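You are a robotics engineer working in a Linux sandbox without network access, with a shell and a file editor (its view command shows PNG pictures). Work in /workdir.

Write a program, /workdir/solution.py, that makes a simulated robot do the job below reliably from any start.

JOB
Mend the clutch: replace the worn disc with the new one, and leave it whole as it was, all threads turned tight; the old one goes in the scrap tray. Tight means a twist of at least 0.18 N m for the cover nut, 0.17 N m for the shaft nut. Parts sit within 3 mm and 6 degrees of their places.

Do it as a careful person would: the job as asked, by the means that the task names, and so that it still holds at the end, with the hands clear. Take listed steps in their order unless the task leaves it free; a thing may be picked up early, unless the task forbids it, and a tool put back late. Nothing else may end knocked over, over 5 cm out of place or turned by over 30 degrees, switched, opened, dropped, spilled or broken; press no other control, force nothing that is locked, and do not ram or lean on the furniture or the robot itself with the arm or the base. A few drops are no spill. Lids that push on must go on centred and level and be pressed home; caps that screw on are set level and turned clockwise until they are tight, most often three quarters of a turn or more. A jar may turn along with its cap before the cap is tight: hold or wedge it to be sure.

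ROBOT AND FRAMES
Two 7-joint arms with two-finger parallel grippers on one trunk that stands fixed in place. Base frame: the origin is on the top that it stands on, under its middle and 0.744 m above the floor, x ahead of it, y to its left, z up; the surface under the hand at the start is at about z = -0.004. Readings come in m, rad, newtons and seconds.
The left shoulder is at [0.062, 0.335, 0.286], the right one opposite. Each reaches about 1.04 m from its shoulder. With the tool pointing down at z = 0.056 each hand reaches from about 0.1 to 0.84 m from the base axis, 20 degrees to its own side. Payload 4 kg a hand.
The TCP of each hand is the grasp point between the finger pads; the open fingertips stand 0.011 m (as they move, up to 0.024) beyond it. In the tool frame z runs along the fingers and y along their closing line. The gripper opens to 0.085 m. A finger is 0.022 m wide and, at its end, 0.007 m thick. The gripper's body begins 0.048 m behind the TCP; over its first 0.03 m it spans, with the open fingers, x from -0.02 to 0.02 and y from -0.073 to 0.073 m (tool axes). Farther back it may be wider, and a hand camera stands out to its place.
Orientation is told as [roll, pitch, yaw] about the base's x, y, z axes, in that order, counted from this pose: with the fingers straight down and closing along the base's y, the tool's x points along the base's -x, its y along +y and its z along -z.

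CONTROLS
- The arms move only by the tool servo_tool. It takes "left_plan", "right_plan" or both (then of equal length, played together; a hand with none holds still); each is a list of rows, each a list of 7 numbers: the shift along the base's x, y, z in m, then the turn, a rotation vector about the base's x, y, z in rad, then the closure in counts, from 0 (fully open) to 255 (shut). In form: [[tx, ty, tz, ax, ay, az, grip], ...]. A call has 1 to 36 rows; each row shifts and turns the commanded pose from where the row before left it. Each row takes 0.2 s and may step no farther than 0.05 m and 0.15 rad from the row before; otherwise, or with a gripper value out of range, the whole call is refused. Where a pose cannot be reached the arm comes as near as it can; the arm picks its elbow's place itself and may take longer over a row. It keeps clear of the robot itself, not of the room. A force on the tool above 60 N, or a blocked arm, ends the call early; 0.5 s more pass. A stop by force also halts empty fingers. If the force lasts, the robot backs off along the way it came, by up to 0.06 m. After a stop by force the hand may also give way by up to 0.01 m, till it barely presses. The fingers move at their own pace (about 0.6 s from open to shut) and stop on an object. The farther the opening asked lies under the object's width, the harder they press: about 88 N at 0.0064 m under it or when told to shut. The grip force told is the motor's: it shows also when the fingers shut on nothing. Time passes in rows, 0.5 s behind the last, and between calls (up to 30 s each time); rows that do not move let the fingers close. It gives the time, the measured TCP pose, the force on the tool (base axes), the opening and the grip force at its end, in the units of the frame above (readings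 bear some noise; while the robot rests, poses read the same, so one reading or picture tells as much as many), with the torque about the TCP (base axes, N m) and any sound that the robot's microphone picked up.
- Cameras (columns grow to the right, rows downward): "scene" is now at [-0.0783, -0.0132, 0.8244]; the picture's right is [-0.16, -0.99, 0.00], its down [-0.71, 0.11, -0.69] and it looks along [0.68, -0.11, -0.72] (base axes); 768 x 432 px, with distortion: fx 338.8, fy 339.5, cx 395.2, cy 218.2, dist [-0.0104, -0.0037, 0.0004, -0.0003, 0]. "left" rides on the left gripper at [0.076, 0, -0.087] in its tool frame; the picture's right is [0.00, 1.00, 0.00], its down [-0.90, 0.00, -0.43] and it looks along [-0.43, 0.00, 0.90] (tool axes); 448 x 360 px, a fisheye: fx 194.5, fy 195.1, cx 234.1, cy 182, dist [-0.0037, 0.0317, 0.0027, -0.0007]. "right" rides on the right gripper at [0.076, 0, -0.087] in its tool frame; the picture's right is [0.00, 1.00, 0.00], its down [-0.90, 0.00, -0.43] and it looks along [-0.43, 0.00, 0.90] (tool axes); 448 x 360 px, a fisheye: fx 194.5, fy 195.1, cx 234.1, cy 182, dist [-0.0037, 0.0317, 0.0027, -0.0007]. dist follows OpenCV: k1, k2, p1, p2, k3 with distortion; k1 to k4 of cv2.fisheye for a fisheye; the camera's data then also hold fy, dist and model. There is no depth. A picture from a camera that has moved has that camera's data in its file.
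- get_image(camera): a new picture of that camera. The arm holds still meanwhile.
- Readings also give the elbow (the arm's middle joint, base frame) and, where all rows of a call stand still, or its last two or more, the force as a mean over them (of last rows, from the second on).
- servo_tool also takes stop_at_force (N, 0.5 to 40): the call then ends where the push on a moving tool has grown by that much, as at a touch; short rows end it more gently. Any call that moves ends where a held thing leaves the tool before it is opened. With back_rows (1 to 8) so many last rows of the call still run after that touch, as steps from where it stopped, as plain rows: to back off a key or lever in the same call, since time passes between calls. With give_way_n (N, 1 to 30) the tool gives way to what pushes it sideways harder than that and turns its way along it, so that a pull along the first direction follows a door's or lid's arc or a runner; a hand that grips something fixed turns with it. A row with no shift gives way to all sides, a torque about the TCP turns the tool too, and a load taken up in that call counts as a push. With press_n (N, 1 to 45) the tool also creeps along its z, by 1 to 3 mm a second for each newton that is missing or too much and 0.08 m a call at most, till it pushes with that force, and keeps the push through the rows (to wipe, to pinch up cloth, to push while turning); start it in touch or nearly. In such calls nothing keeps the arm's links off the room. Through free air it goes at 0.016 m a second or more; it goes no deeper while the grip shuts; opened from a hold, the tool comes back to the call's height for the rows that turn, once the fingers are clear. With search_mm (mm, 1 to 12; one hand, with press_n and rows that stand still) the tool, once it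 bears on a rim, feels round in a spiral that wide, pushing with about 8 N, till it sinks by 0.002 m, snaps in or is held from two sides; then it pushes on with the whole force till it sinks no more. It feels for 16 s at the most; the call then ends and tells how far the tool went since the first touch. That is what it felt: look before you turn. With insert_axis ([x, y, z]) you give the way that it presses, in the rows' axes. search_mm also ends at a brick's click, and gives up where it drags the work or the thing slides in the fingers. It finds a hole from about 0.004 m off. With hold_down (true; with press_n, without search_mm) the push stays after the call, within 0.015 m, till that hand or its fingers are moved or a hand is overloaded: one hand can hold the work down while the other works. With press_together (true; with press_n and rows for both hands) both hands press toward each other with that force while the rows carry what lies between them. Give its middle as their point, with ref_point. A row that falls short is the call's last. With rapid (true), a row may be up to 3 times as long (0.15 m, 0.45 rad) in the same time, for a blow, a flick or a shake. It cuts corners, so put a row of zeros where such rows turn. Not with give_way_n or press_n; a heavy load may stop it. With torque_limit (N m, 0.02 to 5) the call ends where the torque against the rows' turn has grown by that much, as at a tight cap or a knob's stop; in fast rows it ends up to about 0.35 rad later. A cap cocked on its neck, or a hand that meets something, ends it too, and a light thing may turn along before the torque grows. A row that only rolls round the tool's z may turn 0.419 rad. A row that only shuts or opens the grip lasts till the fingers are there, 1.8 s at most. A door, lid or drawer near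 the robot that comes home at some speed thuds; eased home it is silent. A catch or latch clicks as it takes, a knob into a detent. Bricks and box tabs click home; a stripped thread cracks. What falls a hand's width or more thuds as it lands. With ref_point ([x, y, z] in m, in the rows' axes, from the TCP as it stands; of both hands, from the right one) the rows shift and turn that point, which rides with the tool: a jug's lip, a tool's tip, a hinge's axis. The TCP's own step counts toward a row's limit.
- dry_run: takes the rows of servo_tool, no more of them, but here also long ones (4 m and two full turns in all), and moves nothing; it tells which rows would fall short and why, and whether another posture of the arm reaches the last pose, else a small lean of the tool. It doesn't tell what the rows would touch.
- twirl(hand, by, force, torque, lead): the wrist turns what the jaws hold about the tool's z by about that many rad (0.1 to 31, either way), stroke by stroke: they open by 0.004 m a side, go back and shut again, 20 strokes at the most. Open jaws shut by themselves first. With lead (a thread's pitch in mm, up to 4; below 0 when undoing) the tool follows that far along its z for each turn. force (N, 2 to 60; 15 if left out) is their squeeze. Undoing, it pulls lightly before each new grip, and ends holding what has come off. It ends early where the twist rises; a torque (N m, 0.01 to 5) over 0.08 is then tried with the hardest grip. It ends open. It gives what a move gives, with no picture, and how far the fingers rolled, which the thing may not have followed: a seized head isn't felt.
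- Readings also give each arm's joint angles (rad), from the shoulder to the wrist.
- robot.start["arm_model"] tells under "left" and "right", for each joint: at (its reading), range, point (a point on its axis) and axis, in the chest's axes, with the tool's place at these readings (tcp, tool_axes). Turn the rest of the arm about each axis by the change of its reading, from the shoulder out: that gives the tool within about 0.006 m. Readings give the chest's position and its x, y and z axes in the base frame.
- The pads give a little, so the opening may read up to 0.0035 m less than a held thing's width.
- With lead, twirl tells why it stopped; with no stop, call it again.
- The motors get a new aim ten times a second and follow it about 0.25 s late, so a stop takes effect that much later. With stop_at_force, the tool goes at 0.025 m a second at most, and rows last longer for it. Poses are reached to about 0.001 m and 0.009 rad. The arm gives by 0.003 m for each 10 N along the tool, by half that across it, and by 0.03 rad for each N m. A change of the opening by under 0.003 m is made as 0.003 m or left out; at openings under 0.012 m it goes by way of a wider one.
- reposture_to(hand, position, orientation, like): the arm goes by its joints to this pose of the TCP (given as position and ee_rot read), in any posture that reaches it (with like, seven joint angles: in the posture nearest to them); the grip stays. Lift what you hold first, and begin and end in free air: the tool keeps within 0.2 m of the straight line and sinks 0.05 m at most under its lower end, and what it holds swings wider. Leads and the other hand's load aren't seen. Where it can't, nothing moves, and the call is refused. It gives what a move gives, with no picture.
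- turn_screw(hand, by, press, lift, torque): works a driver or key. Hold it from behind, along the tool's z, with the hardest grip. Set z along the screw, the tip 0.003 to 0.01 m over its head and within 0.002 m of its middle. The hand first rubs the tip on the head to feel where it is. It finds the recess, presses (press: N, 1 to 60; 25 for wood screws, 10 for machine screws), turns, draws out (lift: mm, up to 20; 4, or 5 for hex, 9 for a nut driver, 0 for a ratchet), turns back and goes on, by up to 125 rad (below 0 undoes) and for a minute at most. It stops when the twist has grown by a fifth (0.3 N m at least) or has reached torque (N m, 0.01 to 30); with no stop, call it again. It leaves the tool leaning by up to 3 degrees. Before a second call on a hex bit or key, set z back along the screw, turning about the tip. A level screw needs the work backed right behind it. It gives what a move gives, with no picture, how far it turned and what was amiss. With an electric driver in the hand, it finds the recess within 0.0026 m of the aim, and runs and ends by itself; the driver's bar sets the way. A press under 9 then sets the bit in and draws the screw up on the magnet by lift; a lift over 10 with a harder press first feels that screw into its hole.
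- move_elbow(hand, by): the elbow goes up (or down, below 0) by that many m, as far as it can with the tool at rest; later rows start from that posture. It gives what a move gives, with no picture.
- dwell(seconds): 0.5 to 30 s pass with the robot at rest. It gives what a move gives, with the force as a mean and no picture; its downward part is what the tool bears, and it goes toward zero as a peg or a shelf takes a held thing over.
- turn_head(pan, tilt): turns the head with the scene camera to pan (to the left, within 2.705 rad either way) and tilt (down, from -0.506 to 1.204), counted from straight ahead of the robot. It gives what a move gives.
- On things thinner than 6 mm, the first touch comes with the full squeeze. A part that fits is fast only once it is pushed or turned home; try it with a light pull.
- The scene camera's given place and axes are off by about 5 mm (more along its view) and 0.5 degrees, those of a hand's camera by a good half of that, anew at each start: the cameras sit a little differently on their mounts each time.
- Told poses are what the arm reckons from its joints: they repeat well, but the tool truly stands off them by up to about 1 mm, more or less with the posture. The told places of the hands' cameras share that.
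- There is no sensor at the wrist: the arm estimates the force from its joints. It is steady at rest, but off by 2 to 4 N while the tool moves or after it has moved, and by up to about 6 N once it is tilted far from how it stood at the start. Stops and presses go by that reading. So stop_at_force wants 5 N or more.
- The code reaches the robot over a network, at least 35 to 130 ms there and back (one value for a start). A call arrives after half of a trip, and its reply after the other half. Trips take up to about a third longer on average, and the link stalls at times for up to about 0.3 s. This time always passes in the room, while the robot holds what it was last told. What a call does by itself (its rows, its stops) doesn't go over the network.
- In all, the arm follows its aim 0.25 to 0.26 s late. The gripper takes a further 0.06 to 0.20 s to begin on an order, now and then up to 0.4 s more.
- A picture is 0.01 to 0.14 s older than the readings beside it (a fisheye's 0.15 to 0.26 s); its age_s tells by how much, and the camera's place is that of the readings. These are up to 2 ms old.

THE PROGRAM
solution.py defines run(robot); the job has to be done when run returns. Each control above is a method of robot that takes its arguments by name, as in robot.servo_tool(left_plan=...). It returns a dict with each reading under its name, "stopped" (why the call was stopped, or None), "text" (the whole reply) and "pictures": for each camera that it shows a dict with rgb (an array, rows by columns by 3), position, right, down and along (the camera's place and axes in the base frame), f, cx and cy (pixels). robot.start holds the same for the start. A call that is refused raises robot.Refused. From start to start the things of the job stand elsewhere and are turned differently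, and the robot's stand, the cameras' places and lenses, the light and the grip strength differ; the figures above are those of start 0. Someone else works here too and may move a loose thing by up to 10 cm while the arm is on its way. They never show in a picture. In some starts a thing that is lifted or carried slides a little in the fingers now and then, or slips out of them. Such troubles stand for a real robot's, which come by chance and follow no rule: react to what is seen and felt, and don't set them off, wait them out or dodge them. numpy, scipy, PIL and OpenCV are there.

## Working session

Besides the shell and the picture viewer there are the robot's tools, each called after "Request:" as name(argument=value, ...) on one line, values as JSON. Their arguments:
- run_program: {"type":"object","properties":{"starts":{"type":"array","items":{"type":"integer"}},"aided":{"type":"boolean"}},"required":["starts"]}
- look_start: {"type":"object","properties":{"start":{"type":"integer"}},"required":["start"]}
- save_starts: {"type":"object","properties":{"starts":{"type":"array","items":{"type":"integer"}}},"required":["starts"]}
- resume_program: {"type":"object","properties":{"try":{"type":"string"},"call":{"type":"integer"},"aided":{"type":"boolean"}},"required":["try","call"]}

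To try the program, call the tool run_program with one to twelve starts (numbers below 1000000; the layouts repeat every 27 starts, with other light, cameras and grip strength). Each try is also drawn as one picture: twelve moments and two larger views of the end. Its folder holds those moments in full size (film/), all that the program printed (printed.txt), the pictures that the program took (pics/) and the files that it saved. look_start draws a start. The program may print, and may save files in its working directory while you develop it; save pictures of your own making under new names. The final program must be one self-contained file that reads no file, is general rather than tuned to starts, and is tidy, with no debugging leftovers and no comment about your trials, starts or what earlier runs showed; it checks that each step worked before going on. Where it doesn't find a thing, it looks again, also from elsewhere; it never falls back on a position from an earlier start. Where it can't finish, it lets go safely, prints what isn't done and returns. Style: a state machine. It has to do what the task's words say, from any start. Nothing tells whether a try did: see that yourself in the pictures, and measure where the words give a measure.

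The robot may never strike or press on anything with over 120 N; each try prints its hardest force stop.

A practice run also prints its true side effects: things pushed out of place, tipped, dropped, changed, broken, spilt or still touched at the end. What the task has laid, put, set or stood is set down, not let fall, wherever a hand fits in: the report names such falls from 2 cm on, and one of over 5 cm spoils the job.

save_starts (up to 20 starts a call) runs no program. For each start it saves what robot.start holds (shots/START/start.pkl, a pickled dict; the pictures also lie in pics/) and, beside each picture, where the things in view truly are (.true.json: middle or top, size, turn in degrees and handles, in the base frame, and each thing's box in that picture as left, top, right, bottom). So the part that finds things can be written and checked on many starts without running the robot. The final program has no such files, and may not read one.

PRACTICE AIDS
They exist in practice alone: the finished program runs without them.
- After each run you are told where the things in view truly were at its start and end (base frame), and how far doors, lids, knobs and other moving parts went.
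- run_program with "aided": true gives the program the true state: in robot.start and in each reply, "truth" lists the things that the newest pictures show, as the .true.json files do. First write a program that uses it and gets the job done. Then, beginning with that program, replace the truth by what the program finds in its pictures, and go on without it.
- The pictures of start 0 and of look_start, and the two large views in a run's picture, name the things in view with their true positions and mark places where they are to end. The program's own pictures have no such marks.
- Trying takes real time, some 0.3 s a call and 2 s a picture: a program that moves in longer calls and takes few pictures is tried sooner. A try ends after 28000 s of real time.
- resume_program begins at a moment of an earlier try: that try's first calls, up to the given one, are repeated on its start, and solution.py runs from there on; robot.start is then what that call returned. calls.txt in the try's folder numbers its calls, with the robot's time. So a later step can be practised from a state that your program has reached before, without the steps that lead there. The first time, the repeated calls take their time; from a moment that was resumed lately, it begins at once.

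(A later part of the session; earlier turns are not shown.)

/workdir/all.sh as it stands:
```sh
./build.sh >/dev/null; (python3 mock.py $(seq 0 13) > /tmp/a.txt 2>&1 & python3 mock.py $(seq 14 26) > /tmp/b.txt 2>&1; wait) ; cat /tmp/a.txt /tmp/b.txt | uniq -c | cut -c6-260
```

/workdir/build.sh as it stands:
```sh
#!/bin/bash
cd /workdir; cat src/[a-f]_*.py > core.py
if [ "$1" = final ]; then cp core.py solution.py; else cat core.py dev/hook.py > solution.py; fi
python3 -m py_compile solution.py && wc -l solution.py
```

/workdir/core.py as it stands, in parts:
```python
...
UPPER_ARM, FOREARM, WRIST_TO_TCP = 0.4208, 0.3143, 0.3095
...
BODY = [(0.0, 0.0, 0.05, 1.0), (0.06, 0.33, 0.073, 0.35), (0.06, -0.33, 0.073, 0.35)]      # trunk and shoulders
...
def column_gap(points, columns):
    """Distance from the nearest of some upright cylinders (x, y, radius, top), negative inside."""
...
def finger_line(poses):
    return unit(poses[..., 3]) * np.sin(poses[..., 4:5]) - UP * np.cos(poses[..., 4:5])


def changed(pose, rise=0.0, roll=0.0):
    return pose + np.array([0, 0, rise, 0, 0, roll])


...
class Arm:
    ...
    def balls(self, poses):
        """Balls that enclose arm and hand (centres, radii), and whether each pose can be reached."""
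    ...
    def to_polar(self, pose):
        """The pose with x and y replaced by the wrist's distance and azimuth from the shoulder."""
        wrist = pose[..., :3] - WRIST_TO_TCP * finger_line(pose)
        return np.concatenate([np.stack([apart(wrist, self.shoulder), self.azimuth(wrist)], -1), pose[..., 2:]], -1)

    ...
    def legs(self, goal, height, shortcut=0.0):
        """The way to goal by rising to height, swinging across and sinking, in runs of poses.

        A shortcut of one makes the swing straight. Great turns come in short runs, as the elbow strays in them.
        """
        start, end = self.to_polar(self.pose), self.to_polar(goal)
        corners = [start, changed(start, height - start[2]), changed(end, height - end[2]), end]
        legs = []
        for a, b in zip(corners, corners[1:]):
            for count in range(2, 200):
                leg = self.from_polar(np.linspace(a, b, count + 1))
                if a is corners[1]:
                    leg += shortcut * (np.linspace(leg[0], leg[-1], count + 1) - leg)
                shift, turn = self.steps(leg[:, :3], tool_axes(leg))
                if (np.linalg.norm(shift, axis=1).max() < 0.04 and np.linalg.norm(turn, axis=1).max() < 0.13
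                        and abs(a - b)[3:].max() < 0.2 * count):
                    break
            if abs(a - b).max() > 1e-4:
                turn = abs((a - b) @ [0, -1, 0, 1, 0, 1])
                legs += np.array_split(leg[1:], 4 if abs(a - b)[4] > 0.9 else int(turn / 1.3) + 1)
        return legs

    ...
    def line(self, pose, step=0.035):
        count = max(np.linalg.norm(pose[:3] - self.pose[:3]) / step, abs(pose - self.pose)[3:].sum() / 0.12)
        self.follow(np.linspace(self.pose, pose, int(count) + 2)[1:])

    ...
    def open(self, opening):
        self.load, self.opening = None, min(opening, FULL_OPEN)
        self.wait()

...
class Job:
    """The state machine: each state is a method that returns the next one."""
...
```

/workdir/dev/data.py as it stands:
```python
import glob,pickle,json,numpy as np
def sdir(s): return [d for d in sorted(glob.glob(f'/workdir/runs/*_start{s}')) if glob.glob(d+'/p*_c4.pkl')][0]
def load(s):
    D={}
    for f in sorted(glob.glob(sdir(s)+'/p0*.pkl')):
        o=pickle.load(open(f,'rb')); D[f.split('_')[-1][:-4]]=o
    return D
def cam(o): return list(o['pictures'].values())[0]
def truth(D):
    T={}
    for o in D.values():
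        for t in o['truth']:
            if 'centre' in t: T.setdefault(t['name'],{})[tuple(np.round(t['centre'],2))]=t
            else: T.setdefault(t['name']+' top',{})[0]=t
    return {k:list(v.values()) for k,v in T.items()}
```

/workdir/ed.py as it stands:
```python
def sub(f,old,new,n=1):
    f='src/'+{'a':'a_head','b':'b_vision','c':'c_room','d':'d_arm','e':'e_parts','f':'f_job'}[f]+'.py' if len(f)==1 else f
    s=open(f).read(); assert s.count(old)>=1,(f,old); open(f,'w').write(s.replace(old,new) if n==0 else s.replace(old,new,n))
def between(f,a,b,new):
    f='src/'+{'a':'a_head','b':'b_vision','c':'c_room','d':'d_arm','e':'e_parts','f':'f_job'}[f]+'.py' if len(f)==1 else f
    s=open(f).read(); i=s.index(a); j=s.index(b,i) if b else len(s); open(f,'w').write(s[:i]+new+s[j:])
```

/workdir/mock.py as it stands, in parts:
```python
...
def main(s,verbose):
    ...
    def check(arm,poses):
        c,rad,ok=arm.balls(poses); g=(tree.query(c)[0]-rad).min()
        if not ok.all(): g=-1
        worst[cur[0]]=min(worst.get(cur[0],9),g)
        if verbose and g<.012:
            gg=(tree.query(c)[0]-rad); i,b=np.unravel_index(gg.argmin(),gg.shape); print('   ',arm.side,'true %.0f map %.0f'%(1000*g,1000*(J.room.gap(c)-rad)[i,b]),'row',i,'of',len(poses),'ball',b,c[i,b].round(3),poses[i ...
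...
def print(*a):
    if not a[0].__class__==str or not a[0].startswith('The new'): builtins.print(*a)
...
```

```bash
cat /tmp/bash_jobs.1000/0cdf0bc63ed6/stdout | cut -c1-200 | head -120; cat /tmp/bash_jobs.1000/0cdf0bc63ed6/stderr
```

```text
 1 0 right cpu 20 min 17 {} ['worn disR0.5@0.71,-0.15', 'worn disR0.5@0.77,0.13', 'cover nuR-0.3@0.70,-0.49']
 1 1 right cpu 44 min 17 {} ['worn disR0.5@0.82,-0.07', 'new discL0.2@0.76,0.08', 'coverR0.3@0.72,-0.54', 'cover nuR0.6@0.73,-0.53', 'spacerR0.6@0.79,-0.52', 'pulleyR0.5@0.83,-0.44']
 1 2 right cpu 51 min -1000 {'pick_up cover': -1000} ['worn disR0.5@0.78,0.06', 'new discL0.6@0.76,-0.11', 'springR0.7@0.81,-0.18', 'cover nuR0.8@0.73,-0.47', 'pulleyR0.5@0.83,-0.28', 'shaft nuR0.8@0.
 1 3 right cpu 42 min 20 {} ['worn disR0.5@0.78,-0.08', 'new discL0.2@0.78,0.08', 'coverR0.2@0.74,-0.46', 'cover nuR0.8@0.73,-0.47', 'spacerR0.5@0.83,-0.32']
 1 4 right cpu 38 min 35 {} ['worn disR0.5@0.85,-0.05', 'new discL0.5@0.74,-0.11', 'coverR0.2@0.76,-0.44', 'cover nuR0.3@0.76,-0.42', 'pulleyR0.5@0.83,-0.34']
 1 5 right cpu 62 min 24 {} ['worn disR0.5@0.85,-0.48', 'worn disR0.8@0.89,-0.10', 'new discL0.6@0.76,0.01', 'springR0.7@0.87,-0.40', 'spacerR0.5@0.77,-0.38', 'pulleyR0.6@0.83,-0.32', 'shaft nuR-0.3@0
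 1 6 right cpu 32 min 23 {} ['worn disR0.5@0.77,-0.00', 'worn disL0.3@0.84,0.28', 'springR0.8@0.89,-0.34', 'spacerR0.5@0.81,-0.14']
 1 7 left cpu 39 min 39 {} ['worn disL0.5@0.20,-0.01', 'springR0.2@0.12,0.16', 'coverR0.2@0.30,0.40', 'pulleyR0.6@0.32,0.39', 'shaft nuL-0.3@0.16,0.10']
 1 8 right cpu 21 min 31 {} ['worn disR0.5@0.79,-0.02', 'worn disL0.5@0.85,0.15', 'springR0.8@0.83,-0.22']
 1 10 right cpu 37 min 22 {} ['worn disR0.5@0.79,-0.04', 'worn disL0.5@0.77,0.24', 'coverR0.2@0.72,-0.52', 'cover nuR0.8@0.72,-0.55', 'pulleyR0.5@0.83,-0.22', 'shaft nuR0.2@0.74,-0.16']
 1 11 right cpu 47 min 25 {} ['worn disR0.5@0.80,0.01', 'new discL0.5@0.79,-0.12', 'springR0.6@0.81,-0.12', 'cover nuR0.6@0.75,-0.44', 'spacerR0.5@0.81,-0.14']
 1 12 right cpu 29 min 17 {} ['worn disR0.5@0.80,-0.02', 'new discL0.2@0.78,0.12', 'new discR0.6@0.81,-0.14', 'coverR0.2@0.76,-0.42', 'pulleyR0.4@0.80,-0.38']
 1 13 right cpu 43 min 28 {} ['worn disR0.5@0.78,-0.10', 'new discL0.3@0.80,0.04', 'springR0.7@0.87,-0.22', 'coverR0.2@0.76,-0.44', 'cover nuR0.6@0.75,-0.44', 'spacerR0.7@0.77,-0.42']
 1 14 right cpu 25 min -1000 {'pick_up shaft nut': -1000} ['worn disR0.5@0.79,-0.04', 'worn disL0.5@0.86,0.23', 'cover nuR0.8@0.73,-0.47']
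 1 15 right cpu 54 min -22 {'pick_up new disc': -21, 'park new disc': 7} ['worn disR0.5@0.87,-0.06', 'new discL0.8@0.81,0.17', 'new discL0.3@0.78,0.06', 'coverR0.2@0.72,-0.48', 'cover nuR0.2@0.74,-0.4
 1 16 right cpu 52 min 35 {} ['worn disR0.5@0.87,-0.38', 'springR0.8@0.83,-0.15', 'cover nuR0.8@0.75,-0.43', 'shaft nuR0.6@0.73,-0.44', 'worn disR0.5@0.75,-0.08', 'worn disL0.4@0.85,0.13']
 1 17 right cpu 61 min 9 {'park cover nut': 9, 'pick_up cover nut': 14} ['worn disR0.5@0.74,-0.06', 'new discL0.5@0.77,0.08', 'coverR0.2@0.76,-0.48', 'cover nuR-0.3@0.76,-0.45', 'spacerR0.5@0.83,-0.40
 1 18 right cpu 47 min -1000 {'pick_up cover nut': 7, 'pick_up shaft nut': -1000} ['worn disR0.5@0.75,-0.12', 'new discL0.5@0.83,0.00', 'springR0.8@0.89,-0.42', 'coverR0.2@0.74,-0.50', 'cover nuR0.3@0
 1 19 right cpu 44 min 25 {} ['worn disR0.5@0.82,-0.05', 'new discL0.4@0.75,0.12', 'springR0.8@0.89,-0.31', 'coverR0.2@0.74,-0.50', 'pulleyR0.6@0.81,-0.44', 'shaft nuR-0.3@0.66,-0.50']
 1 20 right cpu 20 min 35 {} ['worn disR0.5@0.82,0.02', 'new discR0.7@0.81,-0.18', 'springR0.8@0.87,-0.18']
 1 21 left cpu 34 min 26 {} ['worn disL0.5@0.16,-0.07', 'springL0.8@0.39,0.75', 'shaft nuL-0.3@0.30,0.58']
 1 22 right cpu 57 min 44 {} ['worn disR0.5@0.78,0.08', 'springR0.2@0.78,-0.14', 'coverR0.2@0.70,-0.48', 'cover nuR0.8@0.69,-0.51', 'cover nuR0.8@0.69,-0.51', 'pulleyR0.5@0.83,-0.22']
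 1 23 right cpu 67 min 18 {} ['worn disR0.5@0.80,0.00', 'new discL0.3@0.76,0.14', 'springR0.7@0.83,-0.12', 'coverR0.2@0.76,-0.44', 'cover nuR0.6@0.75,-0.44', 'cover nuR-0.3@0.65,-0.46', 'spacerR0.6@0.
 1 24 right cpu 41 min 34 {} ['worn disR0.5@0.74,0.16', 'coverR0.2@0.74,-0.52', 'spacerR0.5@0.83,-0.26', 'pulleyR0.6@0.81,-0.20', 'shaft nuR0.2@0.74,-0.16']
13 25 l [ 0.2  -0.14] -0.5 pick_up spacer: there is no way for the arm
 1 Not done: the spacer is not fitted; the pulley is not fitted; the shaft nut is not fitted
 1 25 l [ 0.2  -0.14] -0.5 give_up spacer: there is no way for the arm
 1 25 right cpu 27 min 43 {} ['worn disR0.5@0.17,0.07', 'cover nuL-0.3@0.20,-0.13', 'spacerL-0.5@0.20,-0.15']
 1 26 right cpu 46 min 27 {} ['worn disR0.5@0.81,-0.00', 'worn disL0.7@0.83,0.15', 'springR0.8@0.89,-0.42', 'coverR0.2@0.74,-0.12', 'pulleyR0.5@0.81,-0.18', 'shaft nuR-0.3@0.66,-0.50']

real	9m44.113s
user	17m27.134s
sys	0m34.105s
```

```bash
cd /workdir && cat > /tmp/dbg.py <<'E'
import sys,os
src=open('mock.py').read()
head,tail=src.rsplit("for s in (map",1)
exec(head)
bw=Job.best_way
def best_way(self,arm,goal):
    try: return bw(self,arm,goal)
    except Trouble:
        np.set_printoptions(suppress=True,precision=3,linewidth=200)
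        builtins.print(arm.side,arm.load,'from',arm.pose,arm.to_polar(arm.pose)[:2],'to',goal,arm.to_polar(goal)[:2])
        for sc in (0,.5,1,-.5,-1):
            P=np.vstack([*arm.legs(goal,max(arm.pose[2],goal[2]),sc),goal]); c,r,ok=arm.balls(P); body=(column_gap(c,BODY)-r)
            builtins.print(sc,''.join('R' if not o else 'B' if b<=0 else '.' for o,b in zip(ok,body.min(-1))),body.min().round(3),np.unravel_index(body.argmin(),body.shape))
            if sc==0: builtins.print(P[~ok|(body.min(-1)<=0)][:4])
        raise SystemExit
Job.best_way=best_way
main(int(sys.argv[1]),False)
E
X=1 python3 /tmp/dbg.py 25
```

```text
left None from [ 0.202 -0.148  0.058 -1.288 -0.5    0.   ] [ 0.651 -1.288] to [0.278 0.819 0.42  1.15  0.3   0.   ] [0.439 1.15 ]
0 .................................................................RRRRRRR.............................................. 0.03 (np.int64(60), np.int64(17))
[[ 0.108  0.178  0.409 -1.288 -0.5    0.   ]
 [ 0.108  0.178  0.415 -1.288 -0.5    0.   ]
 [ 0.108  0.178  0.42  -1.288 -0.5    0.   ]
 [ 0.117  0.175  0.42  -1.238 -0.484  0.   ]]
0.5 .................................................................RRRRR........................ 0.03 (np.int64(60), np.int64(17))
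1 .................................................................RRRRRRR................. 0.03 (np.int64(60), np.int64(17))
-0.5 .................................................................RRRRRRRRRRRRR...RRRRRRRRRRRRRRRRRRRRRRRRRRRRRRRRRRRRRRRRRRRRRRRRRRRRRRRRRRRRRRRRRR....................... 0.03 (np.int64(60), np.int64(17))
-1 .................................................................RRRRRRRRRRRRRRRRRRRRRRRRRRRRRRRRRRRRRRRRRRRRRRRRRRRRRRRRRRRRRRRRRRRRRRRRRRRRRRRRRRRRRRRRRRRRRRRRRRRRRRRRRRRRRRRRRRRRRRRRRRRRRRRRRRRRRRRRRRRRRR...................... 0.03 (np.int64(60), np.int64(17))
```

```bash
cd /workdir && python3 - <<'E'
exec(open('ed.py').read())
sub('d','''        corners = [start, changed(start, height - start[2]), changed(end, height - end[2]), end]
        legs = []
''','''        corners = [start, changed(start, height - start[2]), changed(end, height - end[2]), end]
        for high, low in ((corners[1], start), (corners[2], end)):      # high up, the fingers cannot lean backward
            high[4] = max(low[4], min(low[4] + 2.5 * (height - low[2]), 0.0))
        legs = []
''')
E
./build.sh; cat > /tmp/dbg2.py <<'E'
import sys,os
src=open('mock.py').read()
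head,tail=src.rsplit("for s in (map",1)
head=head.replace("if not ok.all(): g=-1","""if not ok.all():
            g=-1; w=poses[:,:3]-WRIST_TO_TCP*finger_line(poses); builtins.print(cur[0],arm.side,poses[~ok][0].round(3),'span',np.linalg.norm(w-arm.shoulder,axis=1)[~ok].round(4),traceback.extract_stack()[-4].line[:70])""")
exec(head)
for s in sys.argv[1:]: main(int(s),False)
E
(X=1 python3 /tmp/dbg2.py 2 25 | cut -c1-220 > /tmp/a.txt &  X=1 python3 /tmp/dbg2.py 14 18 | cut -c1-220; wait; cat /tmp/a.txt)
```

```text
1806 solution.py
pick_up shaft nut right [ 0.738 -0.591  0.043 -0.361  0.    -0.262] span [0.7261] 
14 right cpu 25 min -1000 {'pick_up shaft nut': -1000} ['worn disR0.5@0.79,-0.04', 'worn disL0.5@0.86,0.23', 'cover nuR0.8@0.73,-0.47']
pick_up shaft nut right [ 0.705 -0.667  0.051 -0.477  0.     1.745] span [0.7279] 
pick_up shaft nut right [ 0.705 -0.667  0.038 -0.477  0.     1.745] span [0.7266 0.7275] 
18 right cpu 47 min -1000 {'pick_up cover nut': 7, 'pick_up shaft nut': -1000} ['worn disR0.5@0.75,-0.12', 'new discL0.5@0.83,0.00', 'springR0.8@0.89,-0.42', 'coverR0.2@0.74,-0.50', 'cover nuR0.3@0.74,-0.50', 'pulleyR0.5
pick_up cover right [ 0.761 -0.504  0.075 -0.237  0.     1.603] span [0.7261] 
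2 right cpu 52 min -1000 {'pick_up cover': -1000} ['worn disR0.5@0.78,0.06', 'new discL0.6@0.76,-0.11', 'springR0.7@0.81,-0.18', 'cover nuR0.8@0.73,-0.47', 'pulleyR0.5@0.83,-0.28', 'shaft nuR0.8@0.73,-0.47']
25 right cpu 29 min 43 {} ['worn disR0.5@0.17,0.07', 'cover nuL-0.3@0.20,-0.13', 'spacerL-0.5@0.20,-0.15']
```

```bash
cd /workdir && cat > fuzz.sh <<'E'
#!/bin/bash
# fuzz.sh seeds...: only problems are printed (uses core.py as it is)
cd /workdir
for x in "$@"; do
  (X=$x python3 mock.py $(seq 0 13) > /tmp/fa.txt 2>&1 & X=$x python3 mock.py $(seq 14 26) > /tmp/fb.txt 2>&1; wait)
  cat /tmp/fa.txt /tmp/fb.txt | grep -v ' {} ' | sed "s/\['worn.*//" | uniq -c | cut -c6-200 | sed "s/^/X=$x /"
done
E
chmod +x fuzz.sh; ./fuzz.sh 2 3 4 > /tmp/fuzz.out 2>&1; cat /tmp/fuzz.out
```

```text
Still running in the background as job /tmp/bash_jobs.1000/ce03d0441a54 (pid 15207).
```

```bash
cat /tmp/fuzz.out
```

```text
X=2  1 2 right cpu 22 min 10 {'park new disc': 10} 
X=2  1 3 right cpu 45 min -1000 {'pick_up cover': -1000} 
X=2  1 22 right cpu 36 min -1000 {'pick_up cover': -1000} 
X=3  1 0 right cpu 16 min -1000 {'pick_up cover': -1000} 
X=3  1 2 right cpu 31 min -1000 {'pick_up cover nut': -1000} 
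X=3  1 4 right cpu 36 min -1000 {'pick_up cover nut': -1000} 
X=3  1 6 right cpu 42 min 2 {'pick_up shaft nut': 2} 
X=3  1 11 right cpu 39 min 10 {'park new disc': 9} 
X=3  1 13 right cpu 38 min -1000 {'pick_up cover nut': -1000} 
X=3  1 19 right cpu 62 min 15 {'pick_up shaft nut': 14} 
X=3  1 26 right cpu 27 min 13 {'pick_up shaft nut': 13} 
X=4  1 0 right cpu 22 min 13 {'pick_up shaft nut': 12} 
X=4  1 2 right cpu 47 min 6 {'pick_up new disc': 6} 
X=4  1 4 right cpu 48 min 5 {'pick_up shaft nut': 4} 
X=4  1 6 right cpu 29 min 8 {'pick_up new disc': 8, 'park new disc': 14} 
X=4  1 7 left cpu 53 min 4 {'pick_up spacer': 3} 
X=4  1 12 right cpu 49 min 5 {'pick_up shaft nut': 5} 
X=4  1 15 right cpu 28 min -22 {'pick_up new disc': -21, 'park new disc': 0} 
X=4  1 18 right cpu 37 min 9 {'pick_up cover nut': 8} 
```

```bash
cd /workdir; cp -r src src_056; bash all.sh | sed "s/\['worn.*//" | cut -c1-120 | paste - - | cut -c1-200
```

```text
 1 0 right cpu 8 min 28 {} 	 1 1 right cpu 10 min 15 {'pick_up new disc': 14} 
 1 2 right cpu 18 min 10 {'pick_up new disc': 10} 	 1 3 right cpu 10 min 21 {} 
 1 4 right cpu 7 min 20 {} 	 1 5 right cpu 17 min 32 {} 
 1 6 right cpu 10 min 31 {} 	 1 7 left cpu 5 min 39 {} 
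 1 8 right cpu 11 min 32 {} 	 1 10 right cpu 12 min 28 {} 
 1 11 right cpu 11 min 26 {} 	 1 12 right cpu 15 min 17 {} 
 1 13 right cpu 11 min 28 {} 	 1 14 right cpu 9 min 42 {} 
 1 15 right cpu 10 min 11 {'pick_up new disc': 10} 	 1 16 right cpu 16 min 35 {} 
 1 17 right cpu 13 min 35 {} 	 1 18 right cpu 10 min 33 {} 
 1 19 right cpu 11 min 35 {} 	 1 20 right cpu 3 min 31 {} 
 1 21 left cpu 8 min 50 {} 	 1 22 right cpu 4 min 42 {} 
 1 23 right cpu 10 min 18 {} 	 1 24 right cpu 4 min 36 {} 
 1 25 right cpu 5 min 44 {} 	 1 26 right cpu 8 min 21 {} 
```

```bash
cd /workdir && ./build.sh final && awk 'length>120' solution.py | wc -l; grep -n -i -E "open\(['\"]|pickle|debug|truth|start [0-9]|run [0-9]|TODO" solution.py | head; python3 -m pyflakes solution.py 2>&1 | head; cp solution.py solution_056.py; python3 -c "print([(s,s%27) for s in range(400,412)])"
```

```text
1708 solution.py
0
python3.13: No module named pyflakes
[(400, 22), (401, 23), (402, 24), (403, 25), (404, 26), (405, 0), (406, 1), (407, 2), (408, 3), (409, 4), (410, 5), (411, 6)]
```

Request:
run_program(starts=[400,401,402,403,404,405,406,407,408,409,410,411])

```text
start 400: the program ran to its end; ended at 1391 s after 773 calls; force stops 0; side effects: none; picture: runs/056_start400/film.png
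truly, at the start (base frame, m): new disc middle [0.735, -0.096, 0.007], turned 81.0 degrees; clutch cover middle [0.665, -0.284, 0.067], turned 90.0 degrees; belt pulley middle [0.665, -0.284, 0.112], turned 90.0 degrees; cover nut middle [0.664, -0.362, 0.06], turned 90.0 degrees; cover nut middle [0.665, -0.206, 0.062], turned -92.0 degrees; shaft nut middle [0.665, -0.284, 0.13], turned 90.0 degrees; scrap tray top [0.786, 0.081, 0.0], turned 96.0 degrees; leaflet middle [0.462, -0.358, 0.123], turned 95.0 degrees; leaflet middle [0.526, 0.087, 0.123], turned -90.0 degrees; tension nut middle [0.283, -0.296, 0.013], turned -90.0 degrees; tension nut middle [0.284, -0.238, 0.013], turned -90.0 degrees; tension nut middle [0.283, -0.355, 0.013], turned -90.0 degrees; beehive spring middle [0.225, -0.296, 0.015], turned -90.0 degrees; beehive spring middle [0.225, -0.237, 0.015], turned -90.0 degrees; beehive spring middle [0.224, -0.355, 0.015], turned -90.0 degrees; spring board middle [0.225, -0.296, 0.001], turned -90.0 degrees
truly, at the end (base frame, m): clutch cover middle [0.665, -0.284, 0.067], turned 90.0 degrees; belt pulley middle [0.665, -0.284, 0.112], turned 89.0 degrees; cover nut middle [0.664, -0.362, 0.06], turned 106.0 degrees; cover nut middle [0.665, -0.206, 0.06], turned -37.0 degrees; shaft nut middle [0.665, -0.284, 0.13], turned 128.0 degrees; worn disc middle [0.782, 0.082, 0.011], turned 100.0 degrees; scrap tray top [0.788, 0.081, 0.0], turned 96.0 degrees; leaflet middle [0.4, -0.792, 0.123], turned -90.0 degrees; leaflet middle [0.373, 1.008, 0.123], turned -90.0 degrees; trims board middle [0.178, -0.861, 0.016], turned -90.0 degrees; waistband patch middle [0.234, -0.653, 0.014], turned -90.0 degrees; leaflet middle [0.403, 0.568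, 0.123], turned 90.0 degrees
The new disc is in, the nuts are tight and the worn disc lies in the scrap tray.

start 401: the program ran to its end; ended at 1626 s after 877 calls; force stops 0; side effects: none; picture: runs/056_start401/film.png
truly, at the start (base frame, m): clutch cover middle [0.666, -0.255, 0.069], turned 88.0 degrees; belt pulley middle [0.666, -0.255, 0.114], turned 88.0 degrees; cover nut middle [0.663, -0.333, 0.062], turned -103.0 degrees; cover nut middle [0.669, -0.177, 0.062], turned 88.0 degrees; shaft nut middle [0.666, -0.255, 0.131], turned 88.0 degrees; leaflet middle [0.458, -0.314, 0.128], turned 93.0 degrees; leaflet middle [0.54, 0.12, 0.128], turned -92.0 degrees; tension nut middle [0.288, -0.254, 0.014], turned -92.0 degrees; tension nut middle [0.286, -0.317, 0.014], turned -92.0 degrees; tension nut middle [0.291, -0.191, 0.014], turned -92.0 degrees; felt washer middle [0.305, 0.195, 0.017], turned -92.0 degrees; tension disc middle [0.245, 0.198, 0.017], turned -92.0 degrees; beehive spring middle [0.226, -0.252, 0.016], turned -92.0 degrees; eyelet bar middle [0.316, 0.0, 0.007], turned -92.0 degrees; beehive spring middle [0.223, -0.314, 0.016], turned -92.0 degrees; felt washer middle [0.308, 0.255, 0.017], turned -92.0 degrees
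truly, at the end (base frame, m): new disc middle [0.666, -0.255, 0.044], turned 9.0 degrees; clutch cover middle [0.666, -0.255, 0.069], turned 88.0 degrees; belt pulley middle [0.666, -0.255, 0.114], turned 87.0 degrees; cover nut middle [0.663, -0.333, 0.062], turned 14.0 degrees; cover nut middle [0.669, -0.177, 0.062], turned 174.0 degrees; shaft nut middle [0.666, -0.255, 0.131], turned -130.0 degrees; worn disc middle [0.8, 0.003, 0.013], turned 89.0 degrees; scrap tray top [0.802, 0.006, 0.002], turned 24.0 degrees; leaflet middle [0.383, -0.754, 0.128], turned -92.0 degrees; trims board middle [0.16, -0.814, 0.017], turned -92.0 degrees; leaflet middle [0.42, 1.046, 0.128], turned -92.0 degrees; leaflet middle [0.434, 0.605, 0.128], turned 88.0 degrees
The new disc is in, the nuts are tight and the worn disc lies in the scrap tray.

start 402: the program ran to its end; ended at 1645 s after 917 calls; force stops 0; side effects: none; picture: runs/056_start402/film.png
truly, at the start (base frame, m): new disc middle [0.821, -0.189, 0.008], turned -133.0 degrees; clutch cover middle [0.686, -0.329, 0.068], turned 94.0 degrees; belt pulley middle [0.686, -0.329, 0.112], turned 94.0 degrees; cover nut middle [0.691, -0.406, 0.06], turned 94.0 degrees; cover nut middle [0.68, -0.253, 0.06], turned 94.0 degrees; shaft nut middle [0.686, -0.329, 0.128], turned 94.0 degrees; scrap tray top [0.743, 0.169, 0.002], turned -135.0 degrees; leaflet middle [0.518, 0.029, 0.121], turned -86.0 degrees; leaflet middle [0.502, -0.392, 0.121], turned 90.0 degrees; tension nut middle [0.3, -0.316, 0.015], turned -86.0 degrees; tension nut middle [0.304, -0.372, 0.015], turned -86.0 degrees; beehive spring middle [0.244, -0.32, 0.015], turned -86.0 degrees; beehive spring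 middle [0.248, -0.376, 0.015], turned -86.0 degrees; tension nut middle [0.308, -0.428, 0.015], turned -86.0 degrees; spring board middle [0.248, -0.376, 0.003], turned -86.0 degrees; seat bush middle [0.188, -0.325, 0.011], turned -86.0 degrees
truly, at the end (base frame, m): new disc middle [0.687, -0.329, 0.043], turned -129.0 degrees; clutch cover middle [0.686, -0.33, 0.068], turned 94.0 degrees; belt pulley middle [0.686, -0.329, 0.112], turned 95.0 degrees; cover nut middle [0.691, -0.406, 0.06], turned -2.0 degrees; cover nut middle [0.68, -0.253, 0.06], turned 115.0 degrees; shaft nut middle [0.686, -0.329, 0.128], turned 71.0 degrees; leaflet middle [0.292, 0.935, 0.121], turned -86.0 degrees; leaflet middle [0.462, -0.857, 0.121], turned -86.0 degrees; waistband patch middle [0.288, -0.732, 0.016], turned -86.0 degrees; pocket sample middle [0.189, -0.739, 0.016], turned -86.0 degrees; trims board middle [0.247, -0.943, 0.018], turned -86.0 degrees; zip sample middle [0.228, -0.647, 0.018], turned -86.0 degrees; sample rest middle [0.229, -0.668, 0.006], turned -86.0 degrees
The new disc is in, the nuts are tight and the worn disc lies in the scrap tray.

start 403: the program ran to its end; ended at 1902 s after 1028 calls; force stops 0; side effects: none; picture: runs/056_start403/film.png
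truly, at the start (base frame, m): new disc middle [0.197, -0.173, 0.011], turned -34.0 degrees; clutch cover middle [0.262, 0.259, 0.072], turned -84.0 degrees; belt pulley middle [0.262, 0.259, 0.117], turned -84.0 degrees; cover nut middle [0.255, 0.338, 0.065], turned -84.0 degrees; cover nut middle [0.27, 0.181, 0.065], turned -84.0 degrees; shaft nut middle [0.262, 0.259, 0.137], turned 83.0 degrees; scrap tray top [0.175, 0.076, 0.004], turned -161.0 degrees; leaflet middle [0.44, -0.095, 0.136], turned 96.0 degrees; leaflet middle [0.468, 0.35, 0.136], turned -84.0 degrees; scrap tray middle [0.175, 0.076, 0.011], turned -161.0 degrees; eyelet bar middle [0.645, 0.057, 0.01], turned 96.0 degrees; square mast middle [0.215, 0.737, 0.115], turned -84.0 degrees; felt washer middle [0.683, -0.134, 0.019], turned 96.0 degrees; leaflet middle [0.472, 0.793, 0.136], turned 96.0 degrees
truly, at the end (base frame, m): new disc middle [0.263, 0.26, 0.046], turned 112.0 degrees; clutch cover middle [0.262, 0.259, 0.072], turned -84.0 degrees; belt pulley middle [0.262, 0.26, 0.117], turned -84.0 degrees; cover nut middle [0.255, 0.338, 0.065], turned 143.0 degrees; cover nut middle [0.27, 0.181, 0.065], turned -173.0 degrees; shaft nut middle [0.262, 0.259, 0.135], turned -64.0 degrees; worn disc middle [0.176, 0.079, 0.015], turned -80.0 degrees; scrap tray top [0.175, 0.076, 0.004], turned -161.0 degrees; square mast middle [0.215, 0.737, 0.115], turned -84.0 degrees; leaflet middle [0.472, 0.793, 0.136], turned 96.0 degrees; overlock cone middle [0.101, 0.766, 0.046], turned -84.0 degrees; mast block middle [0.215, 0.737, 0.014], turned -84.0 degrees; overlock cone middle [0.11, 0.676, 0.046], turned -84.0 degrees
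The new disc is in, the nuts are tight and the worn disc lies in the scrap tray.

start 404: the program ran to its end; ended at 1660 s after 875 calls; force stops 0; side effects: none; picture: runs/056_start404/film.png
truly, at the start (base frame, m): new disc middle [0.768, -0.103, 0.005], turned 145.0 degrees; clutch cover middle [0.686, -0.308, 0.065], turned 94.0 degrees; belt pulley middle [0.686, -0.308, 0.109], turned 94.0 degrees; cover nut middle [0.691, -0.384, 0.058], turned 117.0 degrees; cover nut middle [0.68, -0.231, 0.057], turned 94.0 degrees; shaft nut middle [0.686, -0.308, 0.126], turned -34.0 degrees; scrap tray top [0.835, 0.149, -0.001], turned 59.0 degrees; leaflet middle [0.519, 0.052, 0.125], turned -86.0 degrees; leaflet middle [0.465, -0.391, 0.125], turned 96.0 degrees; tension nut middle [0.304, -0.288, 0.012], turned -86.0 degrees; tension nut middle [0.308, -0.349, 0.012], turned -86.0 degrees; beehive spring middle [0.243, -0.292, 0.012], turned -86.0 degrees; tension nut middle [0.313, -0.41, 0.012], turned -86.0 degrees; beehive spring middle [0.248, -0.353, 0.012], turned -86.0 degrees; spring board middle [0.248, -0.353, -0.001], turned -86.0 degrees; beehive spring middle [0.252, -0.414, 0.012], turned -86.0 degrees
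truly, at the end (base frame, m): new disc middle [0.686, -0.308, 0.04], turned 129.0 degrees; clutch spring middle [0.686, -0.308, 0.059], turned 95.0 degrees; clutch cover middle [0.686, -0.308, 0.065], turned 94.0 degrees; belt pulley middle [0.686, -0.308, 0.109], turned 94.0 degrees; cover nut middle [0.691, -0.384, 0.057], turned -38.0 degrees; cover nut middle [0.68, -0.231, 0.057], turned -92.0 degrees; shaft nut middle [0.686, -0.308, 0.125], turned 110.0 degrees; worn disc middle [0.836, 0.147, 0.009], turned 112.0 degrees; scrap tray top [0.835, 0.149, -0.001], turned 59.0 degrees; leaflet middle [0.296, 0.958, 0.125], turned -86.0 degrees; leaflet middle [0.46, -0.835, 0.125], turned -86.0 degrees; waistband patch middle [0.286, -0.709, 0.012], turned -86.0 degrees; pocket sample middle [0.188, -0.716, 0.012], turned -86.0 degrees; trims board middle [0.245, -0.92, 0.012], turned -86.0 degrees
The new disc is in, the nuts are tight and the worn disc lies in the scrap tray.

start 405: the program ran to its end; ended at 1653 s after 903 calls; force stops 0; side effects: none; picture: runs/056_start405/film.png
truly, at the start (base frame, m): new disc middle [0.768, -0.04, 0.006], turned -172.0 degrees; clutch cover middle [0.646, -0.316, 0.064], turned 88.0 degrees; belt pulley middle [0.646, -0.316, 0.106], turned 88.0 degrees; cover nut middle [0.643, -0.39, 0.057], turned -117.0 degrees; cover nut middle [0.649, -0.242, 0.057], turned -55.0 degrees; shaft nut middle [0.646, -0.316, 0.123], turned 55.0 degrees; leaflet middle [0.43, -0.377, 0.135], turned 88.0 degrees; leaflet middle [0.519, 0.059, 0.135], turned -92.0 degrees; tension nut middle [0.262, -0.316, 0.013], turned -92.0 degrees; tension nut middle [0.265, -0.259, 0.013], turned -92.0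 degrees; tension nut middle [0.26, -0.372, 0.013], turned -92.0 degrees; felt washer middle [0.282, 0.136, 0.015], turned -92.0 degrees; beehive spring middle [0.206, -0.313, 0.015], turned -92.0 degrees; beehive spring middle [0.208, -0.257, 0.015], turned -92.0 degrees; beehive spring middle [0.203, -0.37, 0.015], turned -92.0 degrees; felt washer middle [0.284, 0.194, 0.015], turned -92.0 degrees
truly, at the end (base frame, m): clutch cover middle [0.646, -0.316, 0.064], turned 88.0 degrees; belt pulley middle [0.646, -0.316, 0.106], turned 88.0 degrees; cover nut middle [0.643, -0.39, 0.057], turned -59.0 degrees; cover nut middle [0.649, -0.242, 0.057], turned -5.0 degrees; shaft nut middle [0.646, -0.316, 0.122], turned -32.0 degrees; worn disc middle [0.768, 0.142, 0.01], turned 135.0 degrees; scrap tray top [0.769, 0.137, 0.0], turned 82.0 degrees; leaflet middle [0.365, -0.815, 0.135], turned -92.0 degrees; leaflet middle [0.396, 0.985, 0.135], turned -92.0 degrees; waistband patch middle [0.206, -0.669, 0.014], turned -92.0 degrees; trims board middle [0.141, -0.876, 0.015], turned -92.0 degrees
pick_up spring: it is not where it was
The new disc is in, the nuts are tight and the worn disc lies in the scrap tray.

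start 406: the program ran to its end; ended at 1476 s after 833 calls; force stops 0; side effects: none; picture: runs/056_start406/film.png
truly, at the start (base frame, m): new disc middle [0.744, 0.169, 0.002], turned -175.0 degrees; clutch cover middle [0.703, -0.328, 0.06], turned 95.0 degrees; belt pulley middle [0.703, -0.328, 0.103], turned 95.0 degrees; cover nut middle [0.71, -0.402, 0.053], turned 95.0 degrees; cover nut middle [0.696, -0.254, 0.055], turned -33.0 degrees; shaft nut middle [0.703, -0.328, 0.12], turned 95.0 degrees; scrap tray top [0.827, -0.071, -0.004], turned 144.0 degrees; leaflet middle [0.527, 0.027, 0.131], turned -85.0 degrees; button fly sample middle [0.247, -0.599, 0.013], turned -85.0 degrees; zip sample middle [0.253, -0.659, 0.014], turned -85.0 degrees; sample rest middle [0.255, -0.678, 0.001], turned -85.0 degrees; pocket sample middle [0.214, -0.741, 0.013], turned -85.0 degrees; waistband patch middle [0.315, -0.731, 0.013], turned -85.0 degrees; felt washer middle [0.287, 0.065, 0.012], turned -85.0 degrees; beehive spring middle [0.273, -0.448, 0.01], turned -85.0 degrees; felt washer middle [0.281, 0.129, 0.012], turned -85.0 degrees
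truly, at the end (base frame, m): clutch cover middle [0.704, -0.328, 0.06], turned 95.0 degrees; belt pulley middle [0.704, -0.328, 0.103], turned 96.0 degrees; cover nut middle [0.71, -0.402, 0.053], turned 96.0 degrees; cover nut middle [0.696, -0.254, 0.053], turned 44.0 degrees; shaft nut middle [0.703, -0.328, 0.12], turned -69.0 degrees; worn disc middle [0.829, -0.079, 0.006], turned 98.0 degrees; scrap tray top [0.827, -0.071, -0.004], turned 144.0 degrees; leaflet middle [0.28, 0.927, 0.131], turned -85.0 degrees; leaflet middle [0.492, -0.861, 0.131], turned -85.0 degrees; waistband patch middle [0.315, -0.731, 0.013], turned -85.0 degrees; pocket sample middle [0.214, -0.741, 0.013], turned -85.0 degrees; zip sample middle [0.253, -0.659, 0.014], turned -85.0 degrees; trims board middle [0.279, -0.951, 0.01], turned -85.0 degrees; sample rest middle [0.255, -0.678, 0.001], turned -85.0 degrees
The new disc is in, the nuts are tight and the worn disc lies in the scrap tray.

start 407: the program ran to its end; ended at 1677 s after 954 calls; force stops 0; side effects: none; picture: runs/056_start407/film.png
truly, at the start (base frame, m): new disc middle [0.969, 0.155, 0.004], turned -82.0 degrees; clutch cover middle [0.658, -0.284, 0.062], turned 85.0 degrees; belt pulley middle [0.658, -0.284, 0.105], turned 85.0 degrees; cover nut middle [0.651, -0.359, 0.056], turned 143.0 degrees; cover nut middle [0.664, -0.209, 0.056], turned -32.0 degrees; shaft nut middle [0.658, -0.284, 0.122], turned -128.0 degrees; leaflet middle [0.547, 0.096, 0.123], turned -95.0 degrees; leaflet middle [0.456, -0.336, 0.123], turned 82.0 degrees; felt washer middle [0.318, 0.177, 0.013], turned -95.0 degrees; tension nut middle [0.278, -0.268, 0.009], turned -95.0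 degrees; felt washer middle [0.323, 0.24, 0.013], turned -95.0 degrees; tension nut middle [0.273, -0.328, 0.009], turned -95.0 degrees; tension nut middle [0.283, -0.208, 0.009], turned -95.0 degrees; tension disc middle [0.255, 0.182, 0.013], turned -95.0 degrees; beehive spring middle [0.218, -0.263, 0.01], turned -95.0 degrees; felt washer middle [0.328, 0.303, 0.013], turned -95.0 degrees
truly, at the end (base frame, m): new disc middle [0.657, -0.285, 0.038], turned -161.0 degrees; clutch cover middle [0.658, -0.284, 0.062], turned 85.0 degrees; belt pulley middle [0.657, -0.284, 0.105], turned 85.0 degrees; cover nut middle [0.651, -0.359, 0.055], turned -96.0 degrees; cover nut middle [0.664, -0.209, 0.055], turned -173.0 degrees; shaft nut middle [0.658, -0.284, 0.122], turned 15.0 degrees; worn disc middle [0.781, 0.068, 0.008], turned 125.0 degrees; scrap tray top [0.781, 0.068, -0.003], turned 36.0 degrees; leaflet middle [0.355, -0.771, 0.123], turned -95.0 degrees; leaflet middle [0.464, 1.026, 0.123], turned -95.0 degrees; trims board middle [0.129, -0.823, 0.013], turned -95.0 degrees
The new disc is in, the nuts are tight and the worn disc lies in the scrap tray.

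start 408: the program ran to its end; ended at 1581 s after 877 calls; force stops 0; side effects: none; picture: runs/056_start408/film.png
truly, at the start (base frame, m): new disc middle [0.867, 0.195, 0.004], turned 84.0 degrees; clutch cover middle [0.676, -0.276, 0.063], turned 85.0 degrees; belt pulley middle [0.676, -0.276, 0.107], turned 85.0 degrees; cover nut middle [0.669, -0.351, 0.056], turned 85.0 degrees; cover nut middle [0.682, -0.201, 0.056], turned 85.0 degrees; shaft nut middle [0.676, -0.276, 0.125], turned -84.0 degrees; leaflet middle [0.566, 0.105, 0.133], turned -95.0 degrees; leaflet middle [0.372, -0.762, 0.133], turned -95.0 degrees; waistband patch middle [0.214, -0.61, 0.013], turned -95.0 degrees; zip sample middle [0.173, -0.518, 0.015], turned -95.0 degrees; pocket sample middle [0.125, -0.603, 0.012], turned -95.0 degrees; eyelet bar middle [0.337, -0.006, 0.004], turned -95.0 degrees; felt washer middle [0.336, 0.188, 0.014], turned -95.0 degrees; sample rest middle [0.171, -0.539, 0.002], turned -95.0 degrees; button fly sample middle [0.179, -0.449, 0.013], turned -95.0 degrees; felt washer middle [0.341, 0.25, 0.014], turned -95.0 degrees
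truly, at the end (base frame, m): new disc middle [0.676, -0.275, 0.038], turned 21.0 degrees; clutch cover middle [0.676, -0.276, 0.063], turned 85.0 degrees; belt pulley middle [0.676, -0.276, 0.106], turned 85.0 degrees; cover nut middle [0.669, -0.351, 0.056], turned 143.0 degrees; cover nut middle [0.682, -0.201, 0.056], turned 105.0 degrees; shaft nut middle [0.676, -0.276, 0.123], turned 174.0 degrees; worn disc middle [0.785, -0.078, 0.008], turned 134.0 degrees; scrap tray top [0.79, -0.079, -0.002], turned 134.0 degrees; leaflet middle [0.372, -0.762, 0.133], turned -95.0 degrees; trims board middle [0.146, -0.813, 0.012], turned -95.0 degrees
The new disc is in, the nuts are tight and the worn disc lies in the scrap tray.

start 409: the program ran to its end; ended at 1708 s after 975 calls; force stops 0; side effects: none; picture: runs/056_start409/film.png
truly, at the start (base frame, m): new disc middle [0.77, 0.163, 0.01], turned -176.0 degrees; clutch cover middle [0.674, -0.267, 0.068], turned 92.0 degrees; belt pulley middle [0.674, -0.267, 0.112], turned 92.0 degrees; cover nut middle [0.676, -0.343, 0.063], turned -168.0 degrees; cover nut middle [0.672, -0.192, 0.061], turned 92.0 degrees; shaft nut middle [0.674, -0.267, 0.128], turned 92.0 degrees; leaflet middle [0.523, 0.099, 0.133], turned -88.0 degrees; felt washer middle [0.285, 0.155, 0.019], turned -88.0 degrees; waistband patch middle [0.256, -0.651, 0.018], turned -88.0 degrees; zip sample middle [0.202, -0.564, 0.02], turned -88.0 degrees; felt washer middle [0.284, 0.218, 0.019], turned -88.0 degrees; tension disc middle [0.223, 0.154, 0.019], turned -88.0 degrees; eyelet bar middle [0.308, -0.037, 0.009], turned -88.0 degrees; leaflet middle [0.427, -0.784, 0.133], turned -88.0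 degrees; pocket sample middle [0.161, -0.653, 0.018], turned -88.0 degrees; sample rest middle [0.203, -0.585, 0.008], turned -88.0 degrees
truly, at the end (base frame, m): clutch cover middle [0.674, -0.267, 0.068], turned 92.0 degrees; belt pulley middle [0.674, -0.267, 0.112], turned 91.0 degrees; cover nut middle [0.676, -0.343, 0.061], turned -44.0 degrees; cover nut middle [0.672, -0.192, 0.061], turned 140.0 degrees; shaft nut middle [0.674, -0.267, 0.128], turned 36.0 degrees; worn disc middle [0.859, -0.044, 0.014], turned 90.0 degrees; scrap tray top [0.857, -0.043, 0.004], turned 126.0 degrees; leaflet middle [0.427, -0.784, 0.133], turned -88.0 degrees; leaflet middle [0.339, 1.014, 0.133], turned -88.0 degrees; trims board middle [0.208, -0.86, 0.019], turned -88.0 degrees; leaflet middle [0.383, 0.575, 0.133], turned 92.0 degrees; waistband patch middle [0.256, -0.651, 0.018], turned -88.0 degrees; pocket sample middle [0.161, -0.653, 0.018], turned -88.0 degrees
park spring: it slipped out of the fingers
pick_up cover nut: it slipped out of the fingers
The new disc is in, the nuts are tight and the worn disc lies in the scrap tray.

start 410: the program ran to its end; ended at 1900 s after 1024 calls; force stops 0; side effects: none; picture: runs/056_start410/film.png
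truly, at the start (base frame, m): clutch cover middle [0.677, -0.226, 0.061], turned 92.0 degrees; belt pulley middle [0.677, -0.226, 0.105], turned 92.0 degrees; cover nut middle [0.679, -0.303, 0.055], turned -143.0 degrees; cover nut middle [0.675, -0.148, 0.055], turned -162.0 degrees; shaft nut middle [0.677, -0.226, 0.122], turned 92.0 degrees; scrap tray top [0.902, -0.091, -0.006], turned 125.0 degrees; leaflet middle [0.525, 0.14, 0.129], turned -88.0 degrees; leaflet middle [0.465, -0.302, 0.129], turned 92.0 degrees; eyelet bar middle [0.31, 0.004, 0.0], turned -88.0 degrees; felt washer middle [0.28, 0.201, 0.008], turned -88.0 degrees; tension nut middle [0.293, -0.195, 0.006], turned -88.0 degrees; tension nut middle [0.295, -0.252, 0.006], turned -88.0 degrees; felt washer middle [0.279, 0.258, 0.008], turned -88.0 degrees; tension nut middle [0.297, -0.309, 0.006], turned -88.0 degrees; tension disc middle [0.224, 0.2, 0.008], turned -88.0 degrees; beehive spring middle [0.236, -0.196, 0.006], turned -88.0 degrees
truly, at the end (base frame, m): new disc middle [0.677, -0.226, 0.035], turned -88.0 degrees; clutch cover middle [0.676, -0.226, 0.061], turned 92.0 degrees; belt pulley middle [0.677, -0.226, 0.105], turned 91.0 degrees; cover nut middle [0.679, -0.303, 0.053], turned 91.0 degrees; cover nut middle [0.675, -0.148, 0.053], turned 61.0 degrees; shaft nut middle [0.677, -0.226, 0.122], turned 141.0 degrees; worn disc middle [0.903, -0.098, 0.005], turned 82.0 degrees; scrap tray top [0.902, -0.091, -0.006], turned 125.0 degrees; leaflet middle [0.431, -0.743, 0.129], turned -88.0 degrees; leaflet middle [0.383, 0.616, 0.129], turned 92.0 degrees; leaflet middle [0.337, 1.055, 0.129], turned -88.0 degrees; trims board middle [0.212, -0.82, 0.009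], turned -88.0 degrees
scrap worn disc: it slipped out of the fingers
The new disc is in, the nuts are tight and the worn disc lies in the scrap tray.

start 411: the program ran to its end; ended at 1567 s after 895 calls; force stops 0; side effects: none; picture: runs/056_start411/film.png
truly, at the start (base frame, m): clutch cover middle [0.677, -0.23, 0.062], turned 90.0 degrees; belt pulley middle [0.677, -0.23, 0.105], turned 90.0 degrees; cover nut middle [0.677, -0.304, 0.056], turned -80.0 degrees; cover nut middle [0.677, -0.156, 0.056], turned 97.0 degrees; shaft nut middle [0.677, -0.23, 0.122], turned 157.0 degrees; scrap tray top [0.849, 0.277, -0.001], turned 70.0 degrees; leaflet middle [0.536, 0.14, 0.133], turned -90.0 degrees; leaflet middle [0.416, -0.74, 0.133], turned -90.0 degrees; eyelet bar middle [0.317, 0.01, 0.004], turned -90.0 degrees; felt washer middle [0.293, 0.209, 0.012], turned -90.0 degrees; waistband patch middle [0.253, -0.599, 0.013], turned -90.0 degrees; tension disc middle [0.237, 0.209, 0.012], turned -90.0 degrees; zip sample middle [0.197, -0.516, 0.015], turned -90.0 degrees; pocket sample middle [0.15, -0.599, 0.013], turned -90.0 degrees; felt washer middle [0.293, 0.265, 0.012], turned -90.0 degrees; sample rest middle [0.197, -0.535, 0.003], turned -90.0 degrees
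truly, at the end (base frame, m): 
pick_up pulley: it slipped out of the fingers
fit shaft nut: it slipped out of the fingers
The new disc is in, the nuts are tight and the worn disc lies in the scrap tray.
```

```bash
cd /workdir; cmp solution.py solution_056.py && echo same; ls runs/056_start411 runs/056_start411/film; cat fitpics.py
```

```text
same
runs/056_start411:
calls.txt
film
film.png
pics
printed.txt
solution.py

runs/056_start411/film:
00_0s.png
01_43s.png
02_83s.png
03_144s.png
04_245s.png
05_343s.png
06_556s.png
07_729s.png
08_905s.png
09_1120s.png
10_1309s.png
11_1567s.png
"""for each start: the last picture in which blue (spring) is seen on the shaft, and the last picture at all"""
exec(open('/workdir/pv.py').read())
run=sys.argv[1]
AX=eval(sys.argv[2])
ims=[]
for s,ax in AX.items():
    fs=files(f'{run}_start{s}')
    V=[view(f) for f in fs[12:]]
    ax=np.array(ax,float); p=ax+[0,0,0.0]
    best=None
    for v in V:
        if v.cam=='scene': continue
        c=crop(v,p,0.02,40); b,g,r=[c[...,i].astype(int) for i in range(3)]
        sh=((b>r+35)&(b>g+15)).mean()
        if sh>0.03 and (p-v.origin)@v.axes[2]>0: best=v
    last=[v for v in V if apart(v.tcp,ax)<0.03][-1]
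    for v,h in ((best,0.08),(last,0.2)):
        im=crop(v,p,h,200) if v else np.zeros((200,200,3),np.uint8)
        cv2.putText(im,f'{s} #{v.n if v else 0}',(3,12),0,.45,(0,255,255),1); ims.append(im)
sheet(ims,6)
```

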